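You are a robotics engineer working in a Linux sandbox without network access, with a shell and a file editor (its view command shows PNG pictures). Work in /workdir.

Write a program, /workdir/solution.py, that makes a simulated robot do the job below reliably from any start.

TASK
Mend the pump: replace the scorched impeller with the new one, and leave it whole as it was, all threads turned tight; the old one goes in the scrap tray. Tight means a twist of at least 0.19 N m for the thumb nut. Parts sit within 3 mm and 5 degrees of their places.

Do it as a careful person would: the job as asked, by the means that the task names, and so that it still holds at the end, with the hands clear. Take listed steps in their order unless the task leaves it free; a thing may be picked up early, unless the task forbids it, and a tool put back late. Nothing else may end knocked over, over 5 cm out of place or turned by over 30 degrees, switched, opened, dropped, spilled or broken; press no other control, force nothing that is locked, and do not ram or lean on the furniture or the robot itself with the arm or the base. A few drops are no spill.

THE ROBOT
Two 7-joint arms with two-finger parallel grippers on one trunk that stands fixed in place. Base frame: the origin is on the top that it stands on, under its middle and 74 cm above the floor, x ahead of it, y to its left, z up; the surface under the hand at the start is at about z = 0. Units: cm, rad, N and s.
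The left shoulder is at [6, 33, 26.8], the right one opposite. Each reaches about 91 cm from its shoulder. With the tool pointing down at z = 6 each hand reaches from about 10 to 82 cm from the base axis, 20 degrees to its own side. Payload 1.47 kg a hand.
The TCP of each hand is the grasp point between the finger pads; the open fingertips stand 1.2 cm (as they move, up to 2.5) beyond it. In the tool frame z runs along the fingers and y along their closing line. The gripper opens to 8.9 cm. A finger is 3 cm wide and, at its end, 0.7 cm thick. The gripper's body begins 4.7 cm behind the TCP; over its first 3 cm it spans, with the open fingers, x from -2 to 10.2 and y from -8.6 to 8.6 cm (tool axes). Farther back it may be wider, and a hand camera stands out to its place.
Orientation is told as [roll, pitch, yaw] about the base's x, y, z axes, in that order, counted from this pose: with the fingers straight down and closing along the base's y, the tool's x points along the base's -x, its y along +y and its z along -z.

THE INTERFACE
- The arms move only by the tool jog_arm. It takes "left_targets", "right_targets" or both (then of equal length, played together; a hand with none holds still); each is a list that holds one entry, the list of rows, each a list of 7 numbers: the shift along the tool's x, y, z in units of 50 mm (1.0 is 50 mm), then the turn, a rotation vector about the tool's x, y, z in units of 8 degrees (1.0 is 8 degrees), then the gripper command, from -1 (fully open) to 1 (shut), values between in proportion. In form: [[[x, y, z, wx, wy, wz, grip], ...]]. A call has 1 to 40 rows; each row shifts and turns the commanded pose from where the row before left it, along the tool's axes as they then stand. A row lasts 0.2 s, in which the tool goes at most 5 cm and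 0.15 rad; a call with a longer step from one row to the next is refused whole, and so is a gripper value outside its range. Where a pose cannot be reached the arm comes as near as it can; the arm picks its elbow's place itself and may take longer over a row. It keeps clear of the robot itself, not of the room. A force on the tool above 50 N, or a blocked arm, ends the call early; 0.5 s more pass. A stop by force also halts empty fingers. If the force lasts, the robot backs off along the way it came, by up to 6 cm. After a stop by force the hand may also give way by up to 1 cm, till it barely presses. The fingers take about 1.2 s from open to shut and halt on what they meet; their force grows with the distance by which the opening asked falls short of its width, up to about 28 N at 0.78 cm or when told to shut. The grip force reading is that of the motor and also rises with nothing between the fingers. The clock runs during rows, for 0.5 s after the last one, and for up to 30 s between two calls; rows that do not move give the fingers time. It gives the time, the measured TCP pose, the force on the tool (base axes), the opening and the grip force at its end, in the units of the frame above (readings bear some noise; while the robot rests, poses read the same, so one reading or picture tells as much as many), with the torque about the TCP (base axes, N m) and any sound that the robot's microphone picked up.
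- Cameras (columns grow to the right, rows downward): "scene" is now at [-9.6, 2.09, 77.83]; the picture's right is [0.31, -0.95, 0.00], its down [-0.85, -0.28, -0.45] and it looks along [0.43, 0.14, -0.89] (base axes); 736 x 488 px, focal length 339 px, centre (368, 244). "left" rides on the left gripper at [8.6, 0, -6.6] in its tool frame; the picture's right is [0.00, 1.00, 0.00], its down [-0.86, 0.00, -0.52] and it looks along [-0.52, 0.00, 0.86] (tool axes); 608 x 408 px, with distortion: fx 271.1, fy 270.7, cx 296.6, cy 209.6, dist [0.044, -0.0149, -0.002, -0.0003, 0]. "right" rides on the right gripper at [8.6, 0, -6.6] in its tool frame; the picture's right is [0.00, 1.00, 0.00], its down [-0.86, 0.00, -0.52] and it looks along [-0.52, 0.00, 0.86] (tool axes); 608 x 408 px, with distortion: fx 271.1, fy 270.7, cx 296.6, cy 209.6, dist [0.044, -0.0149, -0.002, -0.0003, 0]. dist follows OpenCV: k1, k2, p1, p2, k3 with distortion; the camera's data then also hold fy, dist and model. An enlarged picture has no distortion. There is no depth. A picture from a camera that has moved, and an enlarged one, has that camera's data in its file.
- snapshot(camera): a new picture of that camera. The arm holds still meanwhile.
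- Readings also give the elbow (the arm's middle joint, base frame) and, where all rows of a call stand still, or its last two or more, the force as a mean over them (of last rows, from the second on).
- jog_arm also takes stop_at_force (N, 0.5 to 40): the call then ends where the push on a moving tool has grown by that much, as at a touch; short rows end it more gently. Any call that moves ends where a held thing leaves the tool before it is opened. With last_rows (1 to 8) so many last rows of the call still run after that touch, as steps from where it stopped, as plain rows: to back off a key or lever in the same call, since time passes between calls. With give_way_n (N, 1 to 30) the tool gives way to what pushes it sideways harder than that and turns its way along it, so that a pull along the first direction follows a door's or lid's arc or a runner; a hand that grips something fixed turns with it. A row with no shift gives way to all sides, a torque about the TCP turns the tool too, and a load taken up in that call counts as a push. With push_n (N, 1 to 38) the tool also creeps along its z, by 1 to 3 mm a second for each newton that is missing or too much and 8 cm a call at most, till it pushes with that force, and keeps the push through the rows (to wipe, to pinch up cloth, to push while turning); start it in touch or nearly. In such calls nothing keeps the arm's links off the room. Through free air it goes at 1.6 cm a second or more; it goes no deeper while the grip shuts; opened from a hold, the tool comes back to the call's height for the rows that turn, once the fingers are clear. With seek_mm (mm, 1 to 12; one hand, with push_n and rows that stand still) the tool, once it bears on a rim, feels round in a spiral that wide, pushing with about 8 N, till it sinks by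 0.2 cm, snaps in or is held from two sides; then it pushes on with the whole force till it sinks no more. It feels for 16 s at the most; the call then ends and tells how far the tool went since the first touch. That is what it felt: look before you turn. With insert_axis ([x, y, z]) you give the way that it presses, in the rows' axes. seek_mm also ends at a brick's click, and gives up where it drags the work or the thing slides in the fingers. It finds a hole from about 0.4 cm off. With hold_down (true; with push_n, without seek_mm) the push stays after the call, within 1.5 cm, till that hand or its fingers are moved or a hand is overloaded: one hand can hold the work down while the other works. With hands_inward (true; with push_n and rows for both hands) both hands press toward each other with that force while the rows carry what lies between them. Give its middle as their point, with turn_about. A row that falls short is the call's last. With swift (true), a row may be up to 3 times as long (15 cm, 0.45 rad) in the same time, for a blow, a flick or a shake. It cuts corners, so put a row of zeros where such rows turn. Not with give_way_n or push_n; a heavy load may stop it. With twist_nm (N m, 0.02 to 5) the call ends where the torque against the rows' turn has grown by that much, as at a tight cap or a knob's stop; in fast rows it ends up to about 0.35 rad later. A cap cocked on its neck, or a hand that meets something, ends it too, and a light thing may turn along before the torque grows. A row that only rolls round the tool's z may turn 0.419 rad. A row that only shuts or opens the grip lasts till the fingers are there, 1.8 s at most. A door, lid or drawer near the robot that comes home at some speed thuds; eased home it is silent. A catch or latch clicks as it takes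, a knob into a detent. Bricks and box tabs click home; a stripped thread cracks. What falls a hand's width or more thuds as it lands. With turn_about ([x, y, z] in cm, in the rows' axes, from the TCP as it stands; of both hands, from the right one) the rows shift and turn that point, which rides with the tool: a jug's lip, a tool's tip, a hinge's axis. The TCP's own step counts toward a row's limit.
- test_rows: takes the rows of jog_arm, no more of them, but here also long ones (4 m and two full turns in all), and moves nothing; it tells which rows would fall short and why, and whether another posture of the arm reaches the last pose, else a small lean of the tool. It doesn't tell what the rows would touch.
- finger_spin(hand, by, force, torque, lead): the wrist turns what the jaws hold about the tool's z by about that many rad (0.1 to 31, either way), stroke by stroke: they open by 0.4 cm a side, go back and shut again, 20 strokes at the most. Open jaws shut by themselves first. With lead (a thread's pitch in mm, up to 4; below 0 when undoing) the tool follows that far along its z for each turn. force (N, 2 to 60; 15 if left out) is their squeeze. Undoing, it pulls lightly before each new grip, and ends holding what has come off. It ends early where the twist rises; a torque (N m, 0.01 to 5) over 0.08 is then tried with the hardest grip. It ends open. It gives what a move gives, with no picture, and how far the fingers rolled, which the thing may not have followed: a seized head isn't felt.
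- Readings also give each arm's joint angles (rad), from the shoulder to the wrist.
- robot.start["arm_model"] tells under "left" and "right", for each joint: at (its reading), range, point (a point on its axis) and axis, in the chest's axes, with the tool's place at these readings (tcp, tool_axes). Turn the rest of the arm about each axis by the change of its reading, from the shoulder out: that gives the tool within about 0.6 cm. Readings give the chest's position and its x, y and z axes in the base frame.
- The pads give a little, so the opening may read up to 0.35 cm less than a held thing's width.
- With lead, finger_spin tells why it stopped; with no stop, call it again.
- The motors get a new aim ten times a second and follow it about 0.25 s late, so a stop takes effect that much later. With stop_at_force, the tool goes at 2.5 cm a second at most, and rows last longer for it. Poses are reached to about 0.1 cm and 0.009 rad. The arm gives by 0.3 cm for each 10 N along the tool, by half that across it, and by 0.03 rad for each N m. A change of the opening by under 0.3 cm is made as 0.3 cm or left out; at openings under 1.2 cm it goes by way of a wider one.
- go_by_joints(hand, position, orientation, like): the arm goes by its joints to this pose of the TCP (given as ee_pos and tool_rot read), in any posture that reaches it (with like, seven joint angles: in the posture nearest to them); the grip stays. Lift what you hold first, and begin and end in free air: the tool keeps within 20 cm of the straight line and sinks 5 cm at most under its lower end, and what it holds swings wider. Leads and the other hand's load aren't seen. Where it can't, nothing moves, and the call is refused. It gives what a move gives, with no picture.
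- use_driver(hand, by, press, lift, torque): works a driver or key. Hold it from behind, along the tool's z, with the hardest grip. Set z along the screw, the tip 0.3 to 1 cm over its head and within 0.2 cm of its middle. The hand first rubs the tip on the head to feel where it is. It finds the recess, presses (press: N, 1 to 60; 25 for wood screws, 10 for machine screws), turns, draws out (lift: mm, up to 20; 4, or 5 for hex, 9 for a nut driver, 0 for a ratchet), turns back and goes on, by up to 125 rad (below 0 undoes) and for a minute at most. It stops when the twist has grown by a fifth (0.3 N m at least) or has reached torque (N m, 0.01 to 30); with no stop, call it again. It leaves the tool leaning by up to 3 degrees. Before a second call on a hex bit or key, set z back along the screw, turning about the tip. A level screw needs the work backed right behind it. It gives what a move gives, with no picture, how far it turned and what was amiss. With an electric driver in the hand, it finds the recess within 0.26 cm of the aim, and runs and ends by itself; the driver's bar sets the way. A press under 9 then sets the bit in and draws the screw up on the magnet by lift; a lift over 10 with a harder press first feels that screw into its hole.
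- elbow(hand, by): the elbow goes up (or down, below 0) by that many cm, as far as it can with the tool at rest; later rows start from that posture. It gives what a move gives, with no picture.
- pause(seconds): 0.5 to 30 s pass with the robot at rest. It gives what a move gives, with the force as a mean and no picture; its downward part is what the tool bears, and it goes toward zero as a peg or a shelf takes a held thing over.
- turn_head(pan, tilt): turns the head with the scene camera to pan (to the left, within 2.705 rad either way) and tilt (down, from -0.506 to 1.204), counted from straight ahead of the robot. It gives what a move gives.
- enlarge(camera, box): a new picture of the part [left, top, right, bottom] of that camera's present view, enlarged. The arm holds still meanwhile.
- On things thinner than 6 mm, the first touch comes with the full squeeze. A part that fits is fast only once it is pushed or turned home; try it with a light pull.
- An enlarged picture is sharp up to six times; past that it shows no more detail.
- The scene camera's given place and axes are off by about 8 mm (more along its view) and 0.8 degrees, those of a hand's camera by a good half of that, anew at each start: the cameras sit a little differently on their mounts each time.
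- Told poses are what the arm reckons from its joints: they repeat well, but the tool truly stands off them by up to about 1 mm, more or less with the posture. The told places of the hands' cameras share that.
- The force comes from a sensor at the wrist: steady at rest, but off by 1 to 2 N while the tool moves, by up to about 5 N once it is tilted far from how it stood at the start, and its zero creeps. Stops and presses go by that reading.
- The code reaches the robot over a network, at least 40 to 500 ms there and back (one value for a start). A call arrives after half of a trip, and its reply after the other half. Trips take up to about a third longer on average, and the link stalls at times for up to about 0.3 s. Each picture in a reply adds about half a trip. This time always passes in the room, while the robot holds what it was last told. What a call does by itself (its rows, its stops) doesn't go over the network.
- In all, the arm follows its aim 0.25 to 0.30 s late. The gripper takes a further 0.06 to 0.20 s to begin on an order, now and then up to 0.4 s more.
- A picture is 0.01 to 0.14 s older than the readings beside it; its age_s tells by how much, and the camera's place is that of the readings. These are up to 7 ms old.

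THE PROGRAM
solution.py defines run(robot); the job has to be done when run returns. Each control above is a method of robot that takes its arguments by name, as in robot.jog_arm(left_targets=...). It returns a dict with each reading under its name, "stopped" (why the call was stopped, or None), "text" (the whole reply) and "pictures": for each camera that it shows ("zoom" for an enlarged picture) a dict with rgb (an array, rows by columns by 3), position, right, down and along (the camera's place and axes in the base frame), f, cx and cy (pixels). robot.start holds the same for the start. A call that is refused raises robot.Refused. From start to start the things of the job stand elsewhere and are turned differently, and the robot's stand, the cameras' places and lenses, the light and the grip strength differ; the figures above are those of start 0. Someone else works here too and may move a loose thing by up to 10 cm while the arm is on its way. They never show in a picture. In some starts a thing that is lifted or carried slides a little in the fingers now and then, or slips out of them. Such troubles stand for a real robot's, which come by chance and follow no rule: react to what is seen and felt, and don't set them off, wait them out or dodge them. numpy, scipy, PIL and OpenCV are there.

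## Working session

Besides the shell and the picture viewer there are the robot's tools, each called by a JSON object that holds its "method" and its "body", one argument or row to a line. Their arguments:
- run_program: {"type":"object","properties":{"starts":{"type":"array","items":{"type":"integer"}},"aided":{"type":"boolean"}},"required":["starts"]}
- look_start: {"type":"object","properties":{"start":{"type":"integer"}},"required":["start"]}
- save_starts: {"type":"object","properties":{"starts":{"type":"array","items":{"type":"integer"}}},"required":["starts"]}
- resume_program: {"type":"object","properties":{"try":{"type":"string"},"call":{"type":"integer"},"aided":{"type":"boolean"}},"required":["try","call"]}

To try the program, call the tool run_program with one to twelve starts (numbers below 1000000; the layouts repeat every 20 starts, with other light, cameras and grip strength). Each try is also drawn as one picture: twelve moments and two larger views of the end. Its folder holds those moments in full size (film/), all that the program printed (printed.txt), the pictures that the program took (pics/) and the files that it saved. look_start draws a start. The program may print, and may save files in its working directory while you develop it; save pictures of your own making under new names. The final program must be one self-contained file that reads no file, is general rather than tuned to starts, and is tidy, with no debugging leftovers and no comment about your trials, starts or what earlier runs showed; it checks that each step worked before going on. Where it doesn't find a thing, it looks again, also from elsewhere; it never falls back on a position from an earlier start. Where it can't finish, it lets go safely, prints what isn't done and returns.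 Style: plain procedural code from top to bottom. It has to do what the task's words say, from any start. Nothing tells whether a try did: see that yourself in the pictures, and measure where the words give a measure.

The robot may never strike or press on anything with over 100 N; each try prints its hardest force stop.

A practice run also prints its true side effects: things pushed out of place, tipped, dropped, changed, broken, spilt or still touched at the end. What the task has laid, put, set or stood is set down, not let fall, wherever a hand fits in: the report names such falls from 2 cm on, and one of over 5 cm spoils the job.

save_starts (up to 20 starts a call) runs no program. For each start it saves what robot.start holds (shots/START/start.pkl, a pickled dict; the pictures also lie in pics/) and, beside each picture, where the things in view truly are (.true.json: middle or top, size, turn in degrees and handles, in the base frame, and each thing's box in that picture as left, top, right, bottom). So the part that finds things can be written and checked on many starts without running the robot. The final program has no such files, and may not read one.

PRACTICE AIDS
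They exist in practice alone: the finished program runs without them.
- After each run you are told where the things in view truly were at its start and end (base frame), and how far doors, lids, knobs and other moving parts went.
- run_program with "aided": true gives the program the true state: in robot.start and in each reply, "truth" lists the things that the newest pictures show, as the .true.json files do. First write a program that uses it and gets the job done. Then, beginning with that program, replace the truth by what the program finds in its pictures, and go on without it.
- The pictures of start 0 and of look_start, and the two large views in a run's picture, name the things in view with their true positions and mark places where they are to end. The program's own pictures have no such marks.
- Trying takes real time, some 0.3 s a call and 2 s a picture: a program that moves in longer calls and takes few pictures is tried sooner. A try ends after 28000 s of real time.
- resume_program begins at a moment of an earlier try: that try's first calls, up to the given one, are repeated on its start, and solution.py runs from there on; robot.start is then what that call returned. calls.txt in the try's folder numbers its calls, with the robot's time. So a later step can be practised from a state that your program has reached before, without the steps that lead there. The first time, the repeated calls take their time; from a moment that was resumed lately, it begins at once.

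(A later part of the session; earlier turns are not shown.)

```bash
cd /workdir; for s in 201 304 307 314; do echo "== $s"; dev/L 037_start$s 120 | grep -E 'SLIP|FOUND|STOP|approach.* (90|180|73)$|approach.* -?(12|24|45) |shape' | head -14; done; dev/L 037_start304 | tail -12;  dev/L 037_start201 | sed -n '/cover has slipped/,$p' | head -6
```

```text
== 201
[145 235s] STOP stopped in row 10 (right hand): the held thing left the tool; the commanded pose is now the measured one
[145 235s] SLIP at [38.79 -3.81 13.69] width 0.0
[150 239s] shape 0.78 None
[154 242s] shape 0.91 (90, 110, array([35.64, 3.08, 1.22]))
[154 242s] FOUND second nut bench [35.64 3.08 1.22] 90
[157 243s] shape 0.92 (90, 110, array([35.64, 3.08, 1.22]))
[161 255s] approach right 110 -25 90
[177 290s] shape 0.93 (0, 0, array([ 22.2 , -11.36, 2.6 ]))
[180 292s] shape 0.94 (0, 0, array([ 22.17, -11.28, 2.6 ]))
[187 301s] STOP stopped in row 1 (right hand): the held thing left the tool; the commanded pose is now the measured one
[187 301s] SLIP at [ 22.35 -11.16 8.34] width 0.0
[192 305s] shape 0.94 (0, 0, array([ 22.34, -11.26, 2.6 ]))
[192 305s] FOUND second nut bench [ 22.37 -11.27 0. ] 0
[277 439s] shape 0.94 (0, 0, array([ 22.09, -11.22, 2.6 ]))
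== 304
[171 290s] shape 0.94 (0, 0, array([17.29, -2.23, 2.6 ]))
[238 411s] shape 0.94 (0, 0, array([32.56, -1.75, 2.6 ]))
[309 556s] STOP stopped in row 25 (left hand): the held thing left the tool; the commanded pose is now the measured one
[309 556s] SLIP at [33.97 41.34 34.59] width 2.92
[314 561s] shape 0.78 None
[318 565s] shape 0.78 None
[321 572s] shape 0.78 None
[327 587s] shape 0.78 None
== 307
[218 400s] shape 0.94 (0, 0, array([ 28.23, -19.36, 2.6 ]))
[328 611s] shape 0.95 (0, 0, array([33.71, 15.18, 2.6 ]))
[371 720s] shape 0.94 (0, 0, array([ 30.28, -12.14, 2.6 ]))
[374 724s] shape 0.95 (0, 0, array([ 30.22, -12.17, 2.6 ]))
[415 834s] shape 0.94 (0, 0, array([ 28.33, -19.35, 2.6 ]))
[418 837s] shape 0.95 (0, 0, array([ 28.26, -19.37, 2.6 ]))
[423 848s] STOP stopped in row 13 (right hand): the held thing left the tool; the commanded pose is now the measured one
[423 848s] SLIP at [28.01 -6.49 19.74] width 0.0
[428 853s] shape 0.78 None
[432 856s] shape 0.95 (0, 0, array([28.73, -9.23, 2.6 ]))
[432 856s] FOUND third nut bench [28.75 -9.2 0. ] 0
[435 858s] shape 0.94 (0, 0, array([28.72, -9.23, 2.6 ]))
== 314
[84 144s] shape 0.95 (0, 0, array([ 41.88, -10.73, 2.6 ]))
[151 256s] shape 0.94 (0, 0, array([ 26.19, -16.24, 2.6 ]))
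[218 370s] shape 0.95 (0, 0, array([ 37.13, -16.74, 2.6 ]))
[279 471s] shape 0.78 None
[344 577s] shape 0.95 (0, 0, array([ 41.95, -10.74, 2.6 ]))
[347 581s] shape 0.95 (0, 0, array([ 41.95, -10.68, 2.6 ]))
[352 590s] STOP stopped in row 4 (right hand): the held thing left the tool; the commanded pose is now the measured one
[352 590s] SLIP at [ 41.99 -10.75 18.29] width 0.0
[357 594s] shape 0.78 None
[361 596s] FOUND first nut bench [45.13 -5.86 0.7 ] 180
[368 608s] approach right 244.75 -25 180
[384 647s] shape 0.9 (90, 100, array([ 44.68, -13.69, 1.22]))
[388 658s] approach right 100 -25 90
[404 695s] shape 0.94 (0, 0, array([13.33, -8.16, 2.6 ]))
[314 561s] shape 0.78 None
[318 565s] sight old impeller [41.6 69.69 -0.16 0. ] 0.26 0.83
[318 565s] sight old impeller down [41.95 69.4 -1.32 -0. ] 0.36 0.82
[318 565s] shape 0.78 None
[321 572s] sight old impeller [-11.28 52.74 0.01 -0. ] 0.06 0.93
[321 572s] sight old impeller down [-11.74 52.75 -0.53 0. ] 0.08 0.96
[321 572s] shape 0.78 None
[326 587s] TEXT left hand out of reach, approached as far as the arm can: row 19 (row 19: the arm would meet the other arm; short by 1.1 cm 
[327 587s] sight old impeller [ 19.58 -30.39 0.98 -0. ] 0.24 0.93
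[327 587s] sight old impeller down [ 19.73 -30.13 1.8 -0. ] 0.19 0.93
[327 587s] shape 0.78 None
[330 589s] TEXT left hand out of reach, approached as far as the arm can: row 1 (row 1: the arm would meet the other arm; short by 0.0 cm an
[287 453s] PRINT The cover has slipped out of the hand.
[292 457s] sight cover [ 29.6 -1.42 -0. 164.97] 0.28 0.76
[296 460s] sight cover [ 31.74 -0.58 -0. 103.51] 0.28 0.78
[303 477s] sight cover [ 53.51 42.73 -0.81 -56.69] 0.08 0.0
[310 493s] sight cover [ 31.76 -0.95 0. 133.87] 0.3 0.76
[316 509s] sight cover [ 56.02 45.95 0.08 -138.69] 0.18 0.4
```

View /workdir/runs/037_start304/film.png

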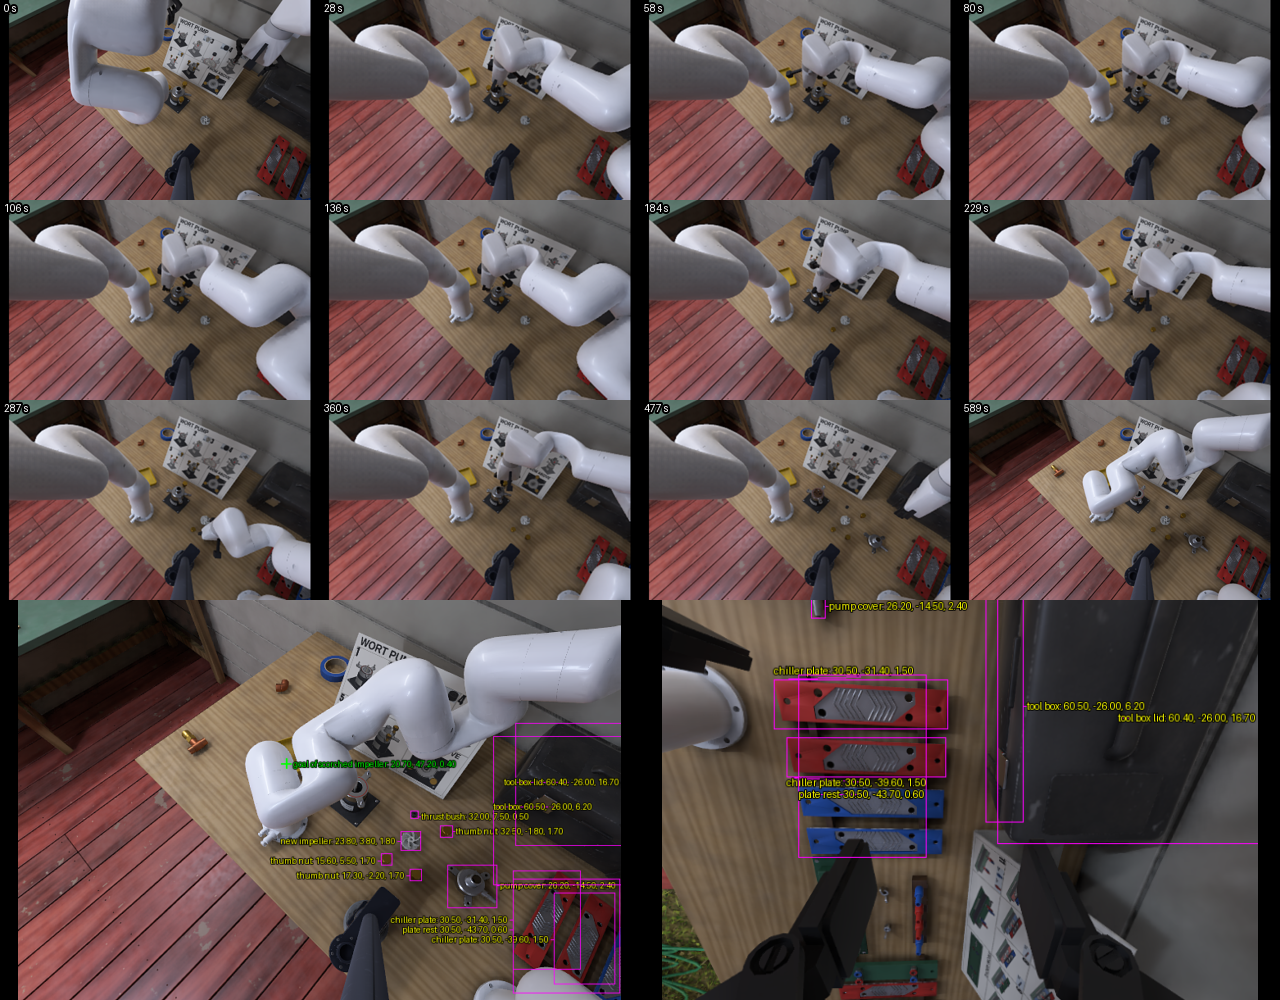

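```bash
cd /workdir/dev; wc -l src/*; cat src/10_head.py src/20_motion.py
```

```text
   70 src/10_head.py
  184 src/20_motion.py
  291 src/30_vision.py
  128 src/40_room.py
  216 src/50_parts.py
  400 src/60_pump.py
   79 src/70_run.py
 1368 total
"""Replaces the pump's scorched impeller with the new one. Units: cm, degrees, N and N m."""
import itertools
import math
from types import SimpleNamespace

import cv2
import numpy as np
from scipy.ndimage import (binary_closing, binary_fill_holes, binary_opening,
                           distance_transform_edt, label, maximum_filter)
from scipy.optimize import least_squares
from scipy.spatial.transform import Rotation

HANDS = ("right", "left")
OTHER = {"right": "left", "left": "right"}
FINGERS_DOWN = np.diag([-1.0, 1.0, -1.0])
FULL_OPENING = 8.9
TRAVEL_HEIGHT, TALLEST_THING = 23.0, 27.5
MAX_SWING = 160
LEANS = (0, 12, -12, 24, -24, 45)
REST = {"left": ([-48.0, 35.0, 42.0], -100.0, [-3.0, 0.33, 0.0, 1.07, 0.0, 1.75, -1.75]),
        "right": ([42.0, -33.0, 38.0], -90.0, [0.0, -0.35, 0.0, 2.0, 0.0, 1.45, -1.57])}
LOOKOUTS = [("right", [26.0, -8.0, 33.0]), ("right", [24.0, 16.0, 33.0]),
            ("left", [28.0, 46.0, 36.0]), ("left", [32.0, 26.0, 36.0])]

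STUD_RADIUS = 5.2
CLOSED_PUMP = SimpleNamespace(reach=7.3, height=13.7)
OPEN_PUMP = SimpleNamespace(reach=6.1, height=11.8)
TRAY = SimpleNamespace(reach=8.5, height=2.5, floor=0.4)
THREAD_PITCH, THREAD_START = 0.08, 10.2
SNUG, TIGHT_ENOUGH, TIGHT = 0.12, 0.23, 0.28

# Heights count from a part's underside. rings: (radius, height) of its round edges seen from above.
# cylinders: (radius, from, to) of its bulk. grasp: the TCP's height to hold it. seat, rim: its
# underside's height in the pump, and where it would land if it missed its shaft or studs.
# tilts: how it can come to rest. waist: where it is gripped when it has fallen over.
# tipping: the hand's leans to take it then and to set it down.
NUT = SimpleNamespace(
    rings=[(1.17, 3.3)], cylinders=[(0.7, 0, 1.9), (1.22, 1.9, 3.3)], colour="gold",
    radius=1.25, reach=1.25, height=3.3, grasp=4.6, width=2.5, opening=3.7, seat=9.6, rim=10.8,
    tilts=(0, 90, 180), waist=2.6, tipping=(-25, 65))
COVER = SimpleNamespace(
    rings=[(1.09, 4.7), (1.35, 4.7), (3.10, 2.02), (3.40, 1.67)], cylinders=[(3.4, 0, 1.67)], colour="grey",
    radius=3.4, reach=7.3, height=4.7, grasp=5.1, width=2.8, opening=4.5, seat=9.0, rim=10.8, tilts=(0,))
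BUSH = SimpleNamespace(
    rings=[(0.34, 1.02), (0.90, 1.02)], cylinders=[(0.9, 0, 1.02)], colour="black",
    radius=0.9, reach=0.9, height=1.0, grasp=2.75, width=1.7, opening=3.2, seat=10.28, rim=11.8,
    tilts=(0, 90), waist=0.5, tipping=(0, 62))
NEW_IMPELLER = SimpleNamespace(
    rings=[(0.34, 3.72), (0.78, 3.72), (2.48, 2.8)], cylinders=[(1.7, 0, 2.5), (2.48, 2.5, 3.5)], colour="grey",
    radius=2.5, reach=2.5, height=3.7, grasp=4.8, width=4.9, opening=6.2, seat=6.55, rim=11.8,
    tilts=(0, 73, 180), waist=2.65, tipping=(0, 62))
OLD_IMPELLER = SimpleNamespace(**{**vars(NEW_IMPELLER), "colour": "brown", "grasp": 4.87})
BORE = (0.34, 0, 1.0)

# Shifts along the tool's x and y at which a part that has landed on its shaft or stud is tried again.
FEEL_AROUND = [(0, 0), (0.25, 0), (-0.25, 0), (0, 0.25), (0, -0.25)]

CELL = 0.25
BENCH = np.stack(np.meshgrid(np.arange(-10, 62, CELL), np.arange(-35, 70, CELL), [0.0],
                             indexing="ij"), -1)[:, :, 0]


class Unfinished(Exception):
    """A step could not be done."""


class Slipped(Exception):
    """The held part has left the fingers."""


# ---------------------------------------------------------------- moving the arms

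def call(job, control, **arguments):
    reply = getattr(job.robot, control)(**arguments)
    job.now.update(reply)
    return reply


def wrap(angle):
    return (angle + 180) % 360 - 180


def heading(yaw):
    return np.array([math.cos(math.radians(yaw)), math.sin(math.radians(yaw)), 0.0])


def at_height(point, z):
    return np.array([point[0], point[1], z], float)


def tool_axes(yaw, lean=0.0):
    """The hand's camera lies opposite to heading(yaw); a positive lean lifts it."""
    return Rotation.from_euler("yz", [lean, yaw], degrees=True).as_matrix() @ FINGERS_DOWN


def tool_angles(axes):
    """Yaw and lean, read off the closing line so that they hold at any lean."""
    yaw = math.degrees(math.atan2(-axes[0, 1], axes[1, 1]))
    return yaw, math.degrees(math.atan2(-axes[:, 2] @ heading(yaw), -axes[2, 2]))


def measured_pose(job, hand):
    turn = Rotation.from_euler("xyz", job.now[hand + "_tool_rot"]).as_matrix()
    return np.array(job.now[hand + "_ee_pos"], float), turn @ FINGERS_DOWN


def polar(job, hand, point):
    """Distance and bearing of a point from the hand's shoulder."""
    x, y = np.asarray(point)[:2] - job.shoulder[hand]
    return math.hypot(x, y), math.degrees(math.atan2(y, x))


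def swing_at(job, hand, point, yaw):
    """How far the wrist is rolled from the middle of its range at this point and yaw."""
    return wrap(yaw - polar(job, hand, point)[1] + 180)


def present_swing(job, hand):
    place, axes = job.aim[hand]
    swing = swing_at(job, hand, place, tool_angles(axes)[0])
    joint = math.degrees(job.now[hand + "_joint angles"][6]) * job.wrist_sense[hand]
    return joint + wrap(swing - joint)


def grip_command(opening):
    return float(np.clip(1 - 2 * opening / FULL_OPENING, -1, 1))


def rows_through(job, hand, poses, step=4.0, turn=0.14):
    """Rows that lead from the commanded pose through the given poses."""
    place, axes = job.aim[hand]
    grip = grip_command(job.opening[hand])
    rows = []
    for next_place, next_axes in poses:
        shift = next_place - place
        rotation = Rotation.from_matrix(axes.T @ next_axes).as_rotvec()
        count = math.ceil(max(np.linalg.norm(shift) / step, np.linalg.norm(rotation) / turn, 1e-6))
        for _ in range(count):
            row = [*(axes.T @ shift / count / 5), *(np.degrees(rotation) / count / 8), grip]
            rows.append([float(value) for value in row])
            axes = axes @ Rotation.from_rotvec(rotation / count).as_matrix()
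        place = next_place
    return rows


def jog(job, hand, rows, **options):
    """Plays rows and keeps track of the commanded pose. Gives the reason of a stop, or None."""
    for first in range(0, len(rows), 40):
        batch = rows[first:first + 40]
        reply = call(job, "jog_arm", **{hand + "_targets": [batch]}, **options)
        stopped = reply["stopped"]
        place, axes = job.aim[hand]
        for row in batch:
            place = place + axes @ row[:3] * 5
            axes = axes @ Rotation.from_rotvec(np.array(row[3:6]) * 8, degrees=True).as_matrix()
        job.aim[hand] = place, axes
        if not stopped and ("out of reach" in reply["text"] or np.linalg.norm(measured_pose(job, hand)[0] - place) > 0.8):
            stopped = "fell short"
        if stopped:
            job.aim[hand] = measured_pose(job, hand)
        if job.held and job.held[0] == hand and reply[hand + "_width"] < job.held[1].gripped_width - 0.7:
            raise Slipped
        job.bumps += "passed its limit" in (stopped or "")
        if job.bumps > 2:
            job.bumps = 0
            raise Unfinished("the arm keeps running into something")
        if stopped:
            return stopped
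    return None


def still_rows(job, hand, count):
    return [[0, 0, 0, 0, 0, 0, grip_command(job.opening[hand])]] * count


def roll_rows(job, hand, angle):
    """Rows that roll the tool by that many degrees, clockwise as seen from above."""
    count = math.ceil(abs(angle) / 23.5)
    return [[0, 0, 0, 0, 0, angle / count / 8, grip_command(job.opening[hand])] for _ in range(count)]


def set_fingers(job, hand, opening):
    job.opening[hand] = opening
    jog(job, hand, still_rows(job, hand, 1))
    return job.now[hand + "_width"]


def move(job, hand, place, axes=None, step=4.0, **options):
    """Moves in a straight line."""
    start, place = job.aim[hand][0], np.asarray(place, float)
    axes = job.aim[hand][1] if axes is None else axes
    stopped = jog(job, hand, rows_through(job, hand, [(place, axes)], step), **options)
    if stopped and "row's line" in stopped:
        way = (place - start) / np.linalg.norm(place - start)
        job.aim[hand] = start + way * (way @ (job.aim[hand][0] - start)), axes
    return stopped


def safe_place(job, hand, place, axes):
    """The place, raised as far as the hand needs to stay clear of whatever may be tall."""
    for height in (place[2], max(place[2], TRAVEL_HEIGHT)):
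        points = at_height(place, height) + hand_points(job.now[hand + "_width"]) @ axes.T
        if (room_at(job, points)[points[:, 2] < TALLEST_THING] > 1.5).all():
            return at_height(place, height)
    return at_height(place, max(place[2], TALLEST_THING + 7))


def route(job, hand, place, yaw, lean=0.0):
    """Poses that lead up, round the shoulder without unwinding the wrist too far, and down.
    A part is carried just high enough to clear the pump."""
    start, axes = job.aim[hand]
    least = job.pump.kind.height + 1.5 + job.held[1].kind.grasp if job.held else TRAVEL_HEIGHT
    ends = np.array([[*polar(job, hand, start), max(start[2], least), present_swing(job, hand), tool_angles(axes)[1]],
                     [*polar(job, hand, place), max(place[2], least), swing_at(job, hand, place, yaw), lean]])
    out, round_, up, roll, tip = ends[1] - ends[0]
    length = np.linalg.norm([out, math.radians(round_) * ends[:, 0].max(), up])
    count = math.ceil(max(length / 3.9, math.hypot(round_ + roll, tip) / 7.9, 1))
    poses = [(at_height(job.shoulder[hand], z) + radius * heading(bearing), tool_axes(swing + bearing - 180, tilt))
             for radius, bearing, z, swing, tilt in np.linspace(*ends, count + 1)]
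    heights = maximum_filter([safe_place(job, hand, *pose)[2] for pose in poses], 3)
    heights = np.minimum(np.maximum.accumulate(heights), np.maximum.accumulate(heights[::-1])[::-1])
    poses = [(at_height(point, z), axes) for (point, axes), z in zip(poses, heights)]
    return poses + [(np.asarray(place, float), tool_axes(yaw, lean))]


def can_reach(job, hand, poses):
    rows = rows_through(job, hand, poses[:-2:len(poses) // 12 + 1] + poses[-2:], step=100, turn=2)
    return hand + " hand would fall short" not in job.robot.test_rows(**{hand + "_targets": [rows]})


def follow(job, hand, poses):
    return jog(job, hand, rows_through(job, hand, poses))


def rest(job, hand):
    """Moves an arm out of the other's way and into a plain posture; the left one faces away."""
    place, yaw, joints = REST[hand]
    if np.linalg.norm(job.aim[hand][0] - place) > 2:
        follow(job, hand, route(job, hand, place, yaw))
        call(job, "go_by_joints", hand=hand, position=place, orientation=[0, 0, math.radians(yaw)], like=joints)
        job.aim[hand] = measured_pose(job, hand)


def get_to(job, hand, place, yaw, lean=0.0):
    """Whether the hand got to that pose. An arm that keeps falling short sets out again from its rest."""
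    for attempt in range(3):
        if attempt == 2:
            rest(job, hand)
        stopped = follow(job, hand, route(job, hand, place, yaw, lean))
        if stopped != "fell short":
            break
    return not stopped
```

```bash
cd /workdir/dev; cat src/30_vision.py src/40_room.py
```

```text
# ---------------------------------------------------------------- pictures

def make_view(camera, picture):
    return SimpleNamespace(
        camera=camera, rgb=np.asarray(picture["rgb"], np.float32), origin=np.array(picture["position"], float),
        axes=np.array([picture["right"], picture["down"], picture["along"]], float).T,
        f=picture["f"], centre=np.array([picture["cx"], picture["cy"]]) - 0.5)


def project(view, mount, points):
    """Pixels of points; mount corrects the camera's given place and axes."""
    axes = view.axes @ Rotation.from_rotvec(mount[3:6]).as_matrix()
    local = (points - view.origin - view.axes @ mount[:3]) @ axes
    return view.centre + view.f * local[..., :2] / np.maximum(local[..., 2:], 0.01)


def look(job, camera, point=None, span=None):
    """An undistorted picture: of span cm round a point, or of all that the camera sees."""
    whole = SimpleNamespace(**vars(job.first_view[camera]))
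    size = np.array(whole.rgb.shape[1::-1])
    box = np.array([[0, 0], size])
    if point is not None:
        if camera in HANDS:
            (place, axes), (first_place, first_axes) = measured_pose(job, camera), job.first_pose[camera]
            whole.origin = place + axes @ first_axes.T @ (whole.origin - first_place)
            whole.axes = axes @ first_axes.T @ whole.axes
        depth = max((point - whole.origin) @ whole.axes[:, 2], 1.0)
        half = size / 2 * np.clip(whole.f * span / depth / size[1], 1 / 6, 1)
        middle = np.clip(project(whole, job.mount[camera], point), half, size - half)
        box = np.array([middle - half, middle + half])
    reply = call(job, "enlarge", camera=camera, box=[int(round(edge)) for edge in box.ravel()])
    return make_view(camera, reply["pictures"]["zoom"])


def sample(image, pixels, outside=0.0):
    grid = np.clip(pixels, -9, 9999).astype(np.float32).reshape(len(pixels), -1, 2)
    values = cv2.remap(image, grid[..., 0], grid[..., 1], cv2.INTER_LINEAR, borderValue=[outside] * 4)
    return values.reshape(pixels.shape[:-1] + image.shape[2:])


def tones(view):
    """Redness, yellowness and brightness, as logarithms."""
    red, green, blue = cv2.split(np.log(cv2.GaussianBlur(view.rgb, (0, 0), 0.8) + 4))
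    return cv2.merge([red - green, green - blue, green])


def learn_wood(job, view):
    """The bench top's colour is this camera's standard for all other colours."""
    seen = sample(tones(view), project(view, job.mount[view.camera], BENCH[80:190:2, ::2]), np.nan)
    seen = seen[np.isfinite(seen).all(-1)]
    warm = seen[(seen[:, 1] > np.percentile(seen[:, 1], 80) - 0.15)]
    job.wood[view.camera] = np.median(warm, axis=0)


def colours(job, view, points):
    """For each colour, where the view shows it at these points."""
    seen = sample(tones(view), project(view, job.mount[view.camera], points), np.nan)
    red, yellow, light = np.moveaxis(seen - job.wood[view.camera], -1, 0)
    return {"wood": (np.abs(red) < 0.09) & (yellow > -0.15) & (yellow < 0.22) & (light > -1.2),
            "grey": (yellow < -0.13) & (red < 0.03) & (light > -0.9),
            "black": (yellow < -0.1) & (red < 0.03) & (light < 0),
            "brown": (red > 0.09) & (yellow < 0.35),
            "gold": yellow > 0.35}


def disc(radius):
    steps = np.arange(-int(radius / CELL), int(radius / CELL) + 1) * CELL
    return np.hypot(*np.meshgrid(steps, steps)) <= radius


def disc_mean(mask, radius):
    return cv2.filter2D(mask.astype(np.float32), -1, disc(radius) / disc(radius).sum())


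def colour_share(job, view, colour, middle, radius):
    """How much of a level disc shows that colour."""
    points = ring_points([(*middle, radius * share) for share in (0.4, 0.7, 1.0)], 24)
    return colours(job, view, points)[colour].mean()


def patch_scores(mask, radius):
    """How well each cell lies in a round patch of that radius with none of the like around it."""
    inner, outer = radius + 0.8, radius + 2.0
    around = (disc_mean(mask, outer) * outer ** 2 - disc_mean(mask, inner) * inner ** 2) / (outer ** 2 - inner ** 2)
    return disc_mean(mask, radius * 0.85) - 1.3 * around


def spot_part(job, view, kind, ground="wood"):
    """Places on the bench where a patch has this kind's colour and size, the likeliest first."""
    seen = colours(job, view, BENCH + [0, 0, kind.height * 0.7])
    scores = patch_scores(seen[kind.colour], kind.radius)
    scores *= np.minimum(3 * disc_mean(seen[ground], kind.radius + 2), 1)
    scores = cv2.GaussianBlur(scores, (0, 0), 1.5)
    cells = np.argwhere((scores == maximum_filter(scores, 13)) & (scores > 0.35))
    return [BENCH[i, j] for i, j in sorted(cells, key=lambda cell: -scores[tuple(cell)])]


def bulk_points(kind, tilt, yaw):
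    """Points (cylinder, point, xyz) about a part's waist; tipped, its underside faces heading(yaw)."""
    rings = ring_points([(0, 0, z - kind.waist, radius) for radius, *ends in kind.cylinders for z in ends], 16)
    return rings.reshape(-1, 32, 3) @ Rotation.from_euler("yz", [-tilt, yaw], degrees=True).as_matrix().T


def hidden_cells(eye, cylinders, grid):
    """The cells of a grid on the bench that these cylinders hide from the eye."""
    cell = grid[1, 0, 0] - grid[0, 0, 0]
    image = np.zeros(grid.shape[:2], np.uint8)
    for points in cylinders:
        cast = eye + (points - eye) * eye[2] / (eye[2] - points[:, 2:])
        corners = np.rint((cast - grid[0, 0])[:, 1::-1] / cell * 16).astype(np.int32)
        cv2.fillConvexPoly(image, cv2.convexHull(corners), 1, shift=4)
    return image > 0


def match_shape(job, view, kind, near):
    """Tilt, yaw and waist of the resting pose that best covers a patch of the part's colour, or None."""
    eye = view.origin + view.axes @ job.mount[view.camera][:3]
    grid = at_height(near, 0) + kind.radius / 15 / CELL * (BENCH[:160, :160] - BENCH[80, 80])
    patches, count = label(binary_fill_holes(binary_closing(colours(job, view, grid)[kind.colour], iterations=2)))
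    poses = [(tilt, yaw) for tilt in kind.tilts for yaw in range(0, 360 if tilt % 180 else 1, 5)]
    best, found = 0.78, None
    for patch in (patches == index for index in range(1, count + 1)):
        if not 300 < patch.sum() < 2500 or apart(grid[patch].mean(0), near) > kind.radius + 2.5:
            continue
        for tilt, yaw in poses:
            points = bulk_points(kind, tilt, yaw)
            waist = at_height(grid[patch].mean(0), -points[..., 2].min())
            for _ in range(3):
                hidden = hidden_cells(eye, points + waist, grid)
                waist += (grid[patch].mean(0) - grid[hidden].mean(0)) * (1 - waist[2] / eye[2])
            overlap = (hidden & patch).sum() / (hidden | patch).sum()
            if overlap > best:
                best, found = overlap, (tilt, yaw, waist)
    trace("shape", best, found)
    return found


def spot_pump(job, view):
    """Middle and yaw of the likeliest triangle of brass knobs, or None."""
    knobs = patch_scores(colours(job, view, BENCH + [0, 0, 12.9])["gold"], 1.25)
    knobs = maximum_filter(disc_mean(knobs, 0.5), 3)
    best, found = 0.0, None
    for yaw in range(0, 120, 4):
        shifts = [np.rint(-STUD_RADIUS / CELL * heading(yaw + turn)[:2]).astype(int) for turn in (0, 120, 240)]
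        three = np.array([np.roll(knobs, shift, (0, 1)) for shift in shifts])
        scores = cv2.GaussianBlur((three.mean(0) + three.min(0) - np.maximum(knobs, 0)) / 2, (0, 0), 1)
        if scores.max() > max(best, 0.35):
            best, found = scores.max(), (BENCH.reshape(-1, 3)[scores.argmax()], yaw)
    return found


def spot_tray(job, view):
    """Middle and yaw of the yellow tray, or None unless the view shows nearly all of it."""
    mask = colours(job, view, BENCH + [0, 0, 2.0])["gold"]
    mask = binary_opening(binary_fill_holes(binary_closing(mask, disc(0.4))), disc(1.6))
    patches, count = label(mask)
    for index in range(1, count + 1):
        cells = np.argwhere(patches == index).astype(np.float32)
        middle, sides, angle = cv2.minAreaRect(cells)
        short, long = sorted(np.array(sides) * CELL)
        if 9.5 < short < 13.5 and 11.5 < long < 16 and len(cells) > 0.75 * sides[0] * sides[1]:
            return BENCH[0, 0] + at_height(middle, 0) * CELL, angle
    return None


# ---------------------------------------------------------------- fitting round edges

def ring_points(rings, count=48):
    """Points (ring, point, xyz) on level rings given as (x, y, z, radius)."""
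    angles = np.linspace(0, 2 * np.pi, count, endpoint=False)
    circle = np.stack([np.cos(angles), np.sin(angles), 0 * angles], -1)
    rings = np.array(rings, float)
    return rings[:, None, :3] + rings[:, None, 3:] * circle


def part_points(kind, studs=()):
    """A part's round edges about its underside's middle; with studs, the cover's holes as well."""
    holes = [(*stud[:2], 0.5, 0.38) for stud in studs]
    return ring_points([(0, 0, z, radius) for radius, z in kind.rings] + holes)


def pump_points(stud_angles):
    knobs = [part_points(NUT) + at_height(STUD_RADIUS * heading(angle), NUT.seat) for angle in stud_angles]
    return np.concatenate([part_points(COVER) + [0, 0, COVER.seat]] + knobs)


def posed(points, pose):
    """pose: x, y, z and yaw."""
    return points @ Rotation.from_euler("z", pose[3], degrees=True).as_matrix().T + pose[:3]


def normals(pixels):
    along = np.roll(pixels, -1, -2) - np.roll(pixels, 1, -2)
    return along[..., ::-1] * [1, -1] / np.maximum(np.linalg.norm(along, axis=-1, keepdims=True), 1e-6)


def pixels_per_cm(view, point):
    return view.f / ((point - view.origin) @ view.axes[:, 2])


def best_match(view, mount, points, pose, reach, heights=(0,), yaws=(0,)):
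    """The pose, within reach of the given one, at which most of the rings lie along edges."""
    scale = pixels_per_cm(view, pose[:3] + points[0].mean(0))
    step = max(reach / 22, 1.5 / scale)
    smooth = cv2.GaussianBlur(np.sqrt(view.rgb), (0, 0), 0.6 * step * scale)
    slopes = [cv2.Sobel(smooth, cv2.CV_32F, *order) * step * scale / 8 for order in ((1, 0), (0, 1))]
    steps = step * np.arange(-int(reach / step), int(reach / step) + 1)
    shifts = np.array([(x, y, 0) for x in steps for y in steps if math.hypot(x, y) <= reach])
    best, found = -1.0, None
    for height in heights:
        for yaw in yaws:
            trial = pose + [0, 0, height, yaw]
            across = normals(project(view, mount, posed(points, trial)))[:, ::2, None, :]
            pixels = project(view, mount, posed(points[:, ::2], trial) + shifts[:, None, None])
            dx, dy = (sample(slope, pixels) for slope in slopes)
            on = np.linalg.norm(dx * across[..., 0] + dy * across[..., 1], axis=-1)
            off = np.linalg.norm(dy * across[..., 0] - dx * across[..., 1], axis=-1)
            scores = (np.maximum(on - off, 0) / (on + off + 0.2)).mean((1, 2))
            if scores.max() > best:
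                best, found = scores.max(), trial + [*shifts[scores.argmax()], 0]
    return found


def nearest_edges(view, pixels, window):
    """For each pixel of a ring: the strongest edge across it, its direction and whether there is one."""
    across = normals(pixels)
    offsets = np.arange(-window - 0.5, window + 0.51, 0.25)
    smooth = cv2.GaussianBlur(np.sqrt(view.rgb), (0, 0), 0.8)
    profile = sample(smooth, pixels[..., None, :] + across[..., None, :] * offsets[:, None], np.nan)
    slope = np.linalg.norm(profile[..., 4:, :] - profile[..., :-4, :], axis=-1)
    inside = np.isfinite(slope).all(-1)
    slope, offsets = np.nan_to_num(slope), offsets[2:-2]
    top, strength = slope.argmax(-1), slope.max(-1)
    weights = np.maximum(slope - 0.7 * strength[..., None], 0) * (np.abs(offsets - offsets[top][..., None]) < 1.6)
    shift = (weights * offsets).sum(-1) / (weights.sum(-1) + 1e-9)
    real = inside & (strength > 0.2) & (top > 0) & (top < len(offsets) - 1)
    return pixels + across * shift[..., None], across, real


def fit_edges(views, outline, values, spread, scale):
    """Changes the values, each by about its spread at most, till outline(view, values) lies on
    the edges. Gives them with the share of the outline that then does."""
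    first = np.array(values, float)
    for window in np.maximum(np.array([0.13, 0.1, 0.08]) * scale, [3, 2.5, 2]):
        edges = [nearest_edges(view, outline(view, values), window) for view in views]

        def misfit(change):
            gaps = [((outline(view, first + change * spread) - edge) * across).sum(-1)[real]
                    for view, (edge, across, real) in zip(views, edges)]
            softened = np.concatenate(gaps) / (window / 4)
            return np.concatenate([np.sign(softened) * np.sqrt(np.log1p(softened ** 2)), change])

        values = first + spread * least_squares(misfit, (values - first) / spread, max_nfev=12).x
    gaps = [np.abs(((outline(view, values) - edge) * across).sum(-1))
            for view, (edge, across, _) in zip(views, edges)]
    return values, np.mean([real & (gap < 0.6 * window) for gap, (_, _, real) in zip(gaps, edges)])


def fit_pose(job, view, points, pose, spread):
    mount = job.mount[view.camera]
    return fit_edges([view], lambda view, values: project(view, mount, posed(points, values)),
                     pose, np.maximum(spread, 1e-6), pixels_per_cm(view, pose[:3] + points[0].mean(0)))


def fit_pump(job, views, middle, yaw):
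    """Finds the pump's middle, its studs' angles and the hand camera's true mount, all at once."""
    angles = yaw + np.array([0.0, 120.0, 240.0])
    points = pump_points(angles)
    targets = []
    for view in views:
        pose = best_match(view, job.mount["right"], points[:4], np.array([*middle, 0]), 2.0, (-0.6, 0, 0.6))
        pose = fit_pose(job, view, points[:4], pose, [1, 1, 1, 0])[0]
        targets.append(project(view, job.mount["right"], posed(points[:4], pose)))

    def outline(view, values):
        return project(view, values[:6], pump_points(values[8:]) + at_height(values[6:8], 0))

    def misfit(change):
        gaps = [outline(view, first + change * spread)[:4] - target for view, target in zip(views, targets)]
        return np.concatenate([np.ravel(gaps) / 10, change])

    first = np.array([*job.mount["right"], *middle[:2], *angles])
    spread = np.array([0.3] * 3 + [0.006] * 3 + [1.0] * 2 + [5.0] * 3)
    values = first + spread * least_squares(misfit, 0 * first, loss="soft_l1", f_scale=0.3).x
    for index, angle in enumerate(angles):
        knob = at_height(values[6:8], NUT.seat) + STUD_RADIUS * heading(angle)
        knob = best_match(views[0], values[:6], part_points(NUT), np.array([*knob, 0]), 1.2)
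        values[8 + index] = math.degrees(math.atan2(*(knob[:2] - values[6:8])[::-1]))
    return fit_edges(views, outline, values, spread, pixels_per_cm(views[-1], at_height(middle, 12)))


# ---------------------------------------------------------------- room on the bench

def apart(points, middle):
    return np.linalg.norm((np.asarray(points) - middle)[..., :2], axis=-1)


def obstacles(job, ignore=None):
    """(middle, radius, height) of the known things, but for the one ignored."""
    things = [job.pump, job.tray] + [part for part in job.parts if part.where == "bench"]
    return [(thing.place, thing.kind.reach, thing.kind.height)
            for thing in things if thing is not ignore and thing.place is not None]


def add_to_map(job, view):
    """Whatever isn't bare bench or a known thing counts as tall; job.room is the distance from it."""
    job.bare |= colours(job, view, BENCH)["wood"]
    for middle, radius, _ in obstacles(job):
        job.bare |= apart(BENCH, middle) < radius + 1.5
    bare = disc_mean(job.bare, 0.8) > 0.5
    job.room = ((distance_transform_edt(bare) - distance_transform_edt(~bare)) * CELL).astype(np.float32)


def room_at(job, points):
    return sample(job.room, (points - BENCH[0, 0])[:, 1::-1] / CELL)


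def survey(job, camera):
    """A wide view, which also goes into the map."""
    view = look(job, camera, np.array([24.0, 14.0, 0.0]), 75) if camera == "scene" else look(job, camera)
    if camera not in job.wood:
        learn_wood(job, view)
    add_to_map(job, view)
    return view


def hand_points(opening):
    half = opening / 2
    corners = [(1.5, half, 2.5), (1.5, half + 1.2, 2.5), (2, half + 2.5, -0.5),
               (2, 0, -4.7), (2, 4.3, -4.7), (2, 8.6, -4.7), (4, 0, -7.7), (4, 5, -7.7),
               (3.5, 3.5, -14), (3.5, 3.5, -21), (3.5, 3.5, -28)]
    body = [(x * a, y * b, z) for x, y, z in corners for a in (1, -1) for b in (1, -1)]
    return np.array(body + [(x, y, -4.7) for x in (6, 10.2) for y in (-3, 3)])


def clearance(job, place, axes, opening, ignore):
    """The least sideways gap between the hand at this pose and the things around it."""
    points = place + hand_points(opening) @ axes.T
    gaps = list(room_at(job, points[points[:, 2] < TALLEST_THING]))
    for middle, radius, height in obstacles(job, ignore):
        gaps += list(apart(points[points[:, 2] < height + 0.5], middle) - radius)
    return min(gaps)


def tip_depth(axes):
    """How far the shut fingers' lowest corner lies under the TCP."""
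    return 1.5 * abs(axes[2, 0]) - 2.5 * axes[2, 2]


def grasp_place(kind, base, axes):
    """The TCP's place to hold a part that stands on base; the pads bear 1.5 cm beyond the TCP."""
    place = base + [0, 0, kind.grasp - 1.5] - 1.5 * axes[:, 2]
    return at_height(place, max(place[2], base[2] + tip_depth(axes) + 0.25))


def station_gap(job, hand, kind, base, ignore, yaw, lean):
    """The hand's clearance when it holds a part on base; endless below zero if the arm can't do that.
    A strong lean has to go sideways, where it can't straighten the wrist."""
    distance, swing = polar(job, hand, base)[0], abs(swing_at(job, hand, base, yaw))
    strong = lean > (50 if distance > 48 else 30)
    if swing > MAX_SWING or distance > 73 + abs(lean) / 3 or (strong and abs(swing - 90) > 16):
        return -math.inf
    axes = tool_axes(yaw, lean)
    return clearance(job, grasp_place(kind, base, axes), axes, kind.opening, ignore)


def choose_yaw(job, hand, kind, stations, least_gap=-2.0, yaws=None):
    """A yaw at which the hand has room and reach to hold this kind of part at every station, or None.
    A station is (base, thing to ignore, turn added to the yaw, lean). The things' outlines are
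    generous, so a gap may be below zero."""
    first = stations[0][0]
    options = []
    for yaw in polar(job, hand, first)[1] + np.arange(30, 331, 15) if yaws is None else yaws:
        gap = min(station_gap(job, hand, kind, base, ignore, yaw + turn, lean) for base, ignore, turn, lean in stations)
        if gap > least_gap:
            options.append((min(gap, 3) - abs(swing_at(job, hand, first, yaw) - present_swing(job, hand)) / 400, yaw))
    for _, yaw in sorted(options, reverse=True):
        routes = (route(job, hand, grasp_place(kind, base, tool_axes(yaw + turn, lean)), yaw + turn, lean)
                  for base, _, turn, lean in stations)
        if all(can_reach(job, hand, poses) for poses in routes):
            return yaw
    return None


def free_spots(job, part, hands):
    """Places where the part may be set down and these hands can get at it, the roomiest first."""
    view = survey(job, "scene")
    things = [(middle, radius) for middle, radius, _ in obstacles(job, part)]
    things += [(place, kind.radius) for kind in (NUT, BUSH, NEW_IMPELLER) for place in spot_part(job, view, kind)]
    gap = np.min([job.room] + [apart(BENCH, middle) - radius for middle, radius in things], 0) - part.kind.reach
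    from_pump = apart(BENCH, job.pump.place)
    from_shoulder = {hand: apart(BENCH, at_height(job.shoulder[hand], 0)) for hand in HANDS}
    headroom = np.min([job.room, from_pump - CLOSED_PUMP.reach] + [far - 14 for far in from_shoulder.values()], 0)
    merit = 2 * np.minimum(gap, 5) + np.minimum(headroom, 12) - from_pump / 8
    usable = (gap > 1) & (BENCH[..., 0] > 8) & (BENCH[..., 0] < 45)
    for hand in hands:
        usable &= (from_shoulder[hand] > 26) & (from_shoulder[hand] < 62)
    spots = []
    while usable.any() and len(spots) < 25:
        spots.append(BENCH[usable][merit[usable].argmax()])
        usable &= apart(BENCH, spots[-1]) > 4
    return spots


def views_around(job):
    """Wide views from one place after another, for as long as the caller goes on looking."""
    yield survey(job, "scene")
    for hand, place in LOOKOUTS:
        rest(job, OTHER[hand])
        for swing in (140, -140):
            poses = route(job, hand, place, swing + polar(job, hand, place)[1] - 180)[:-1]
            if can_reach(job, hand, poses):
                follow(job, hand, poses)
                yield survey(job, hand)
    for hand in HANDS:
        rest(job, hand)
    yield survey(job, "scene")
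```

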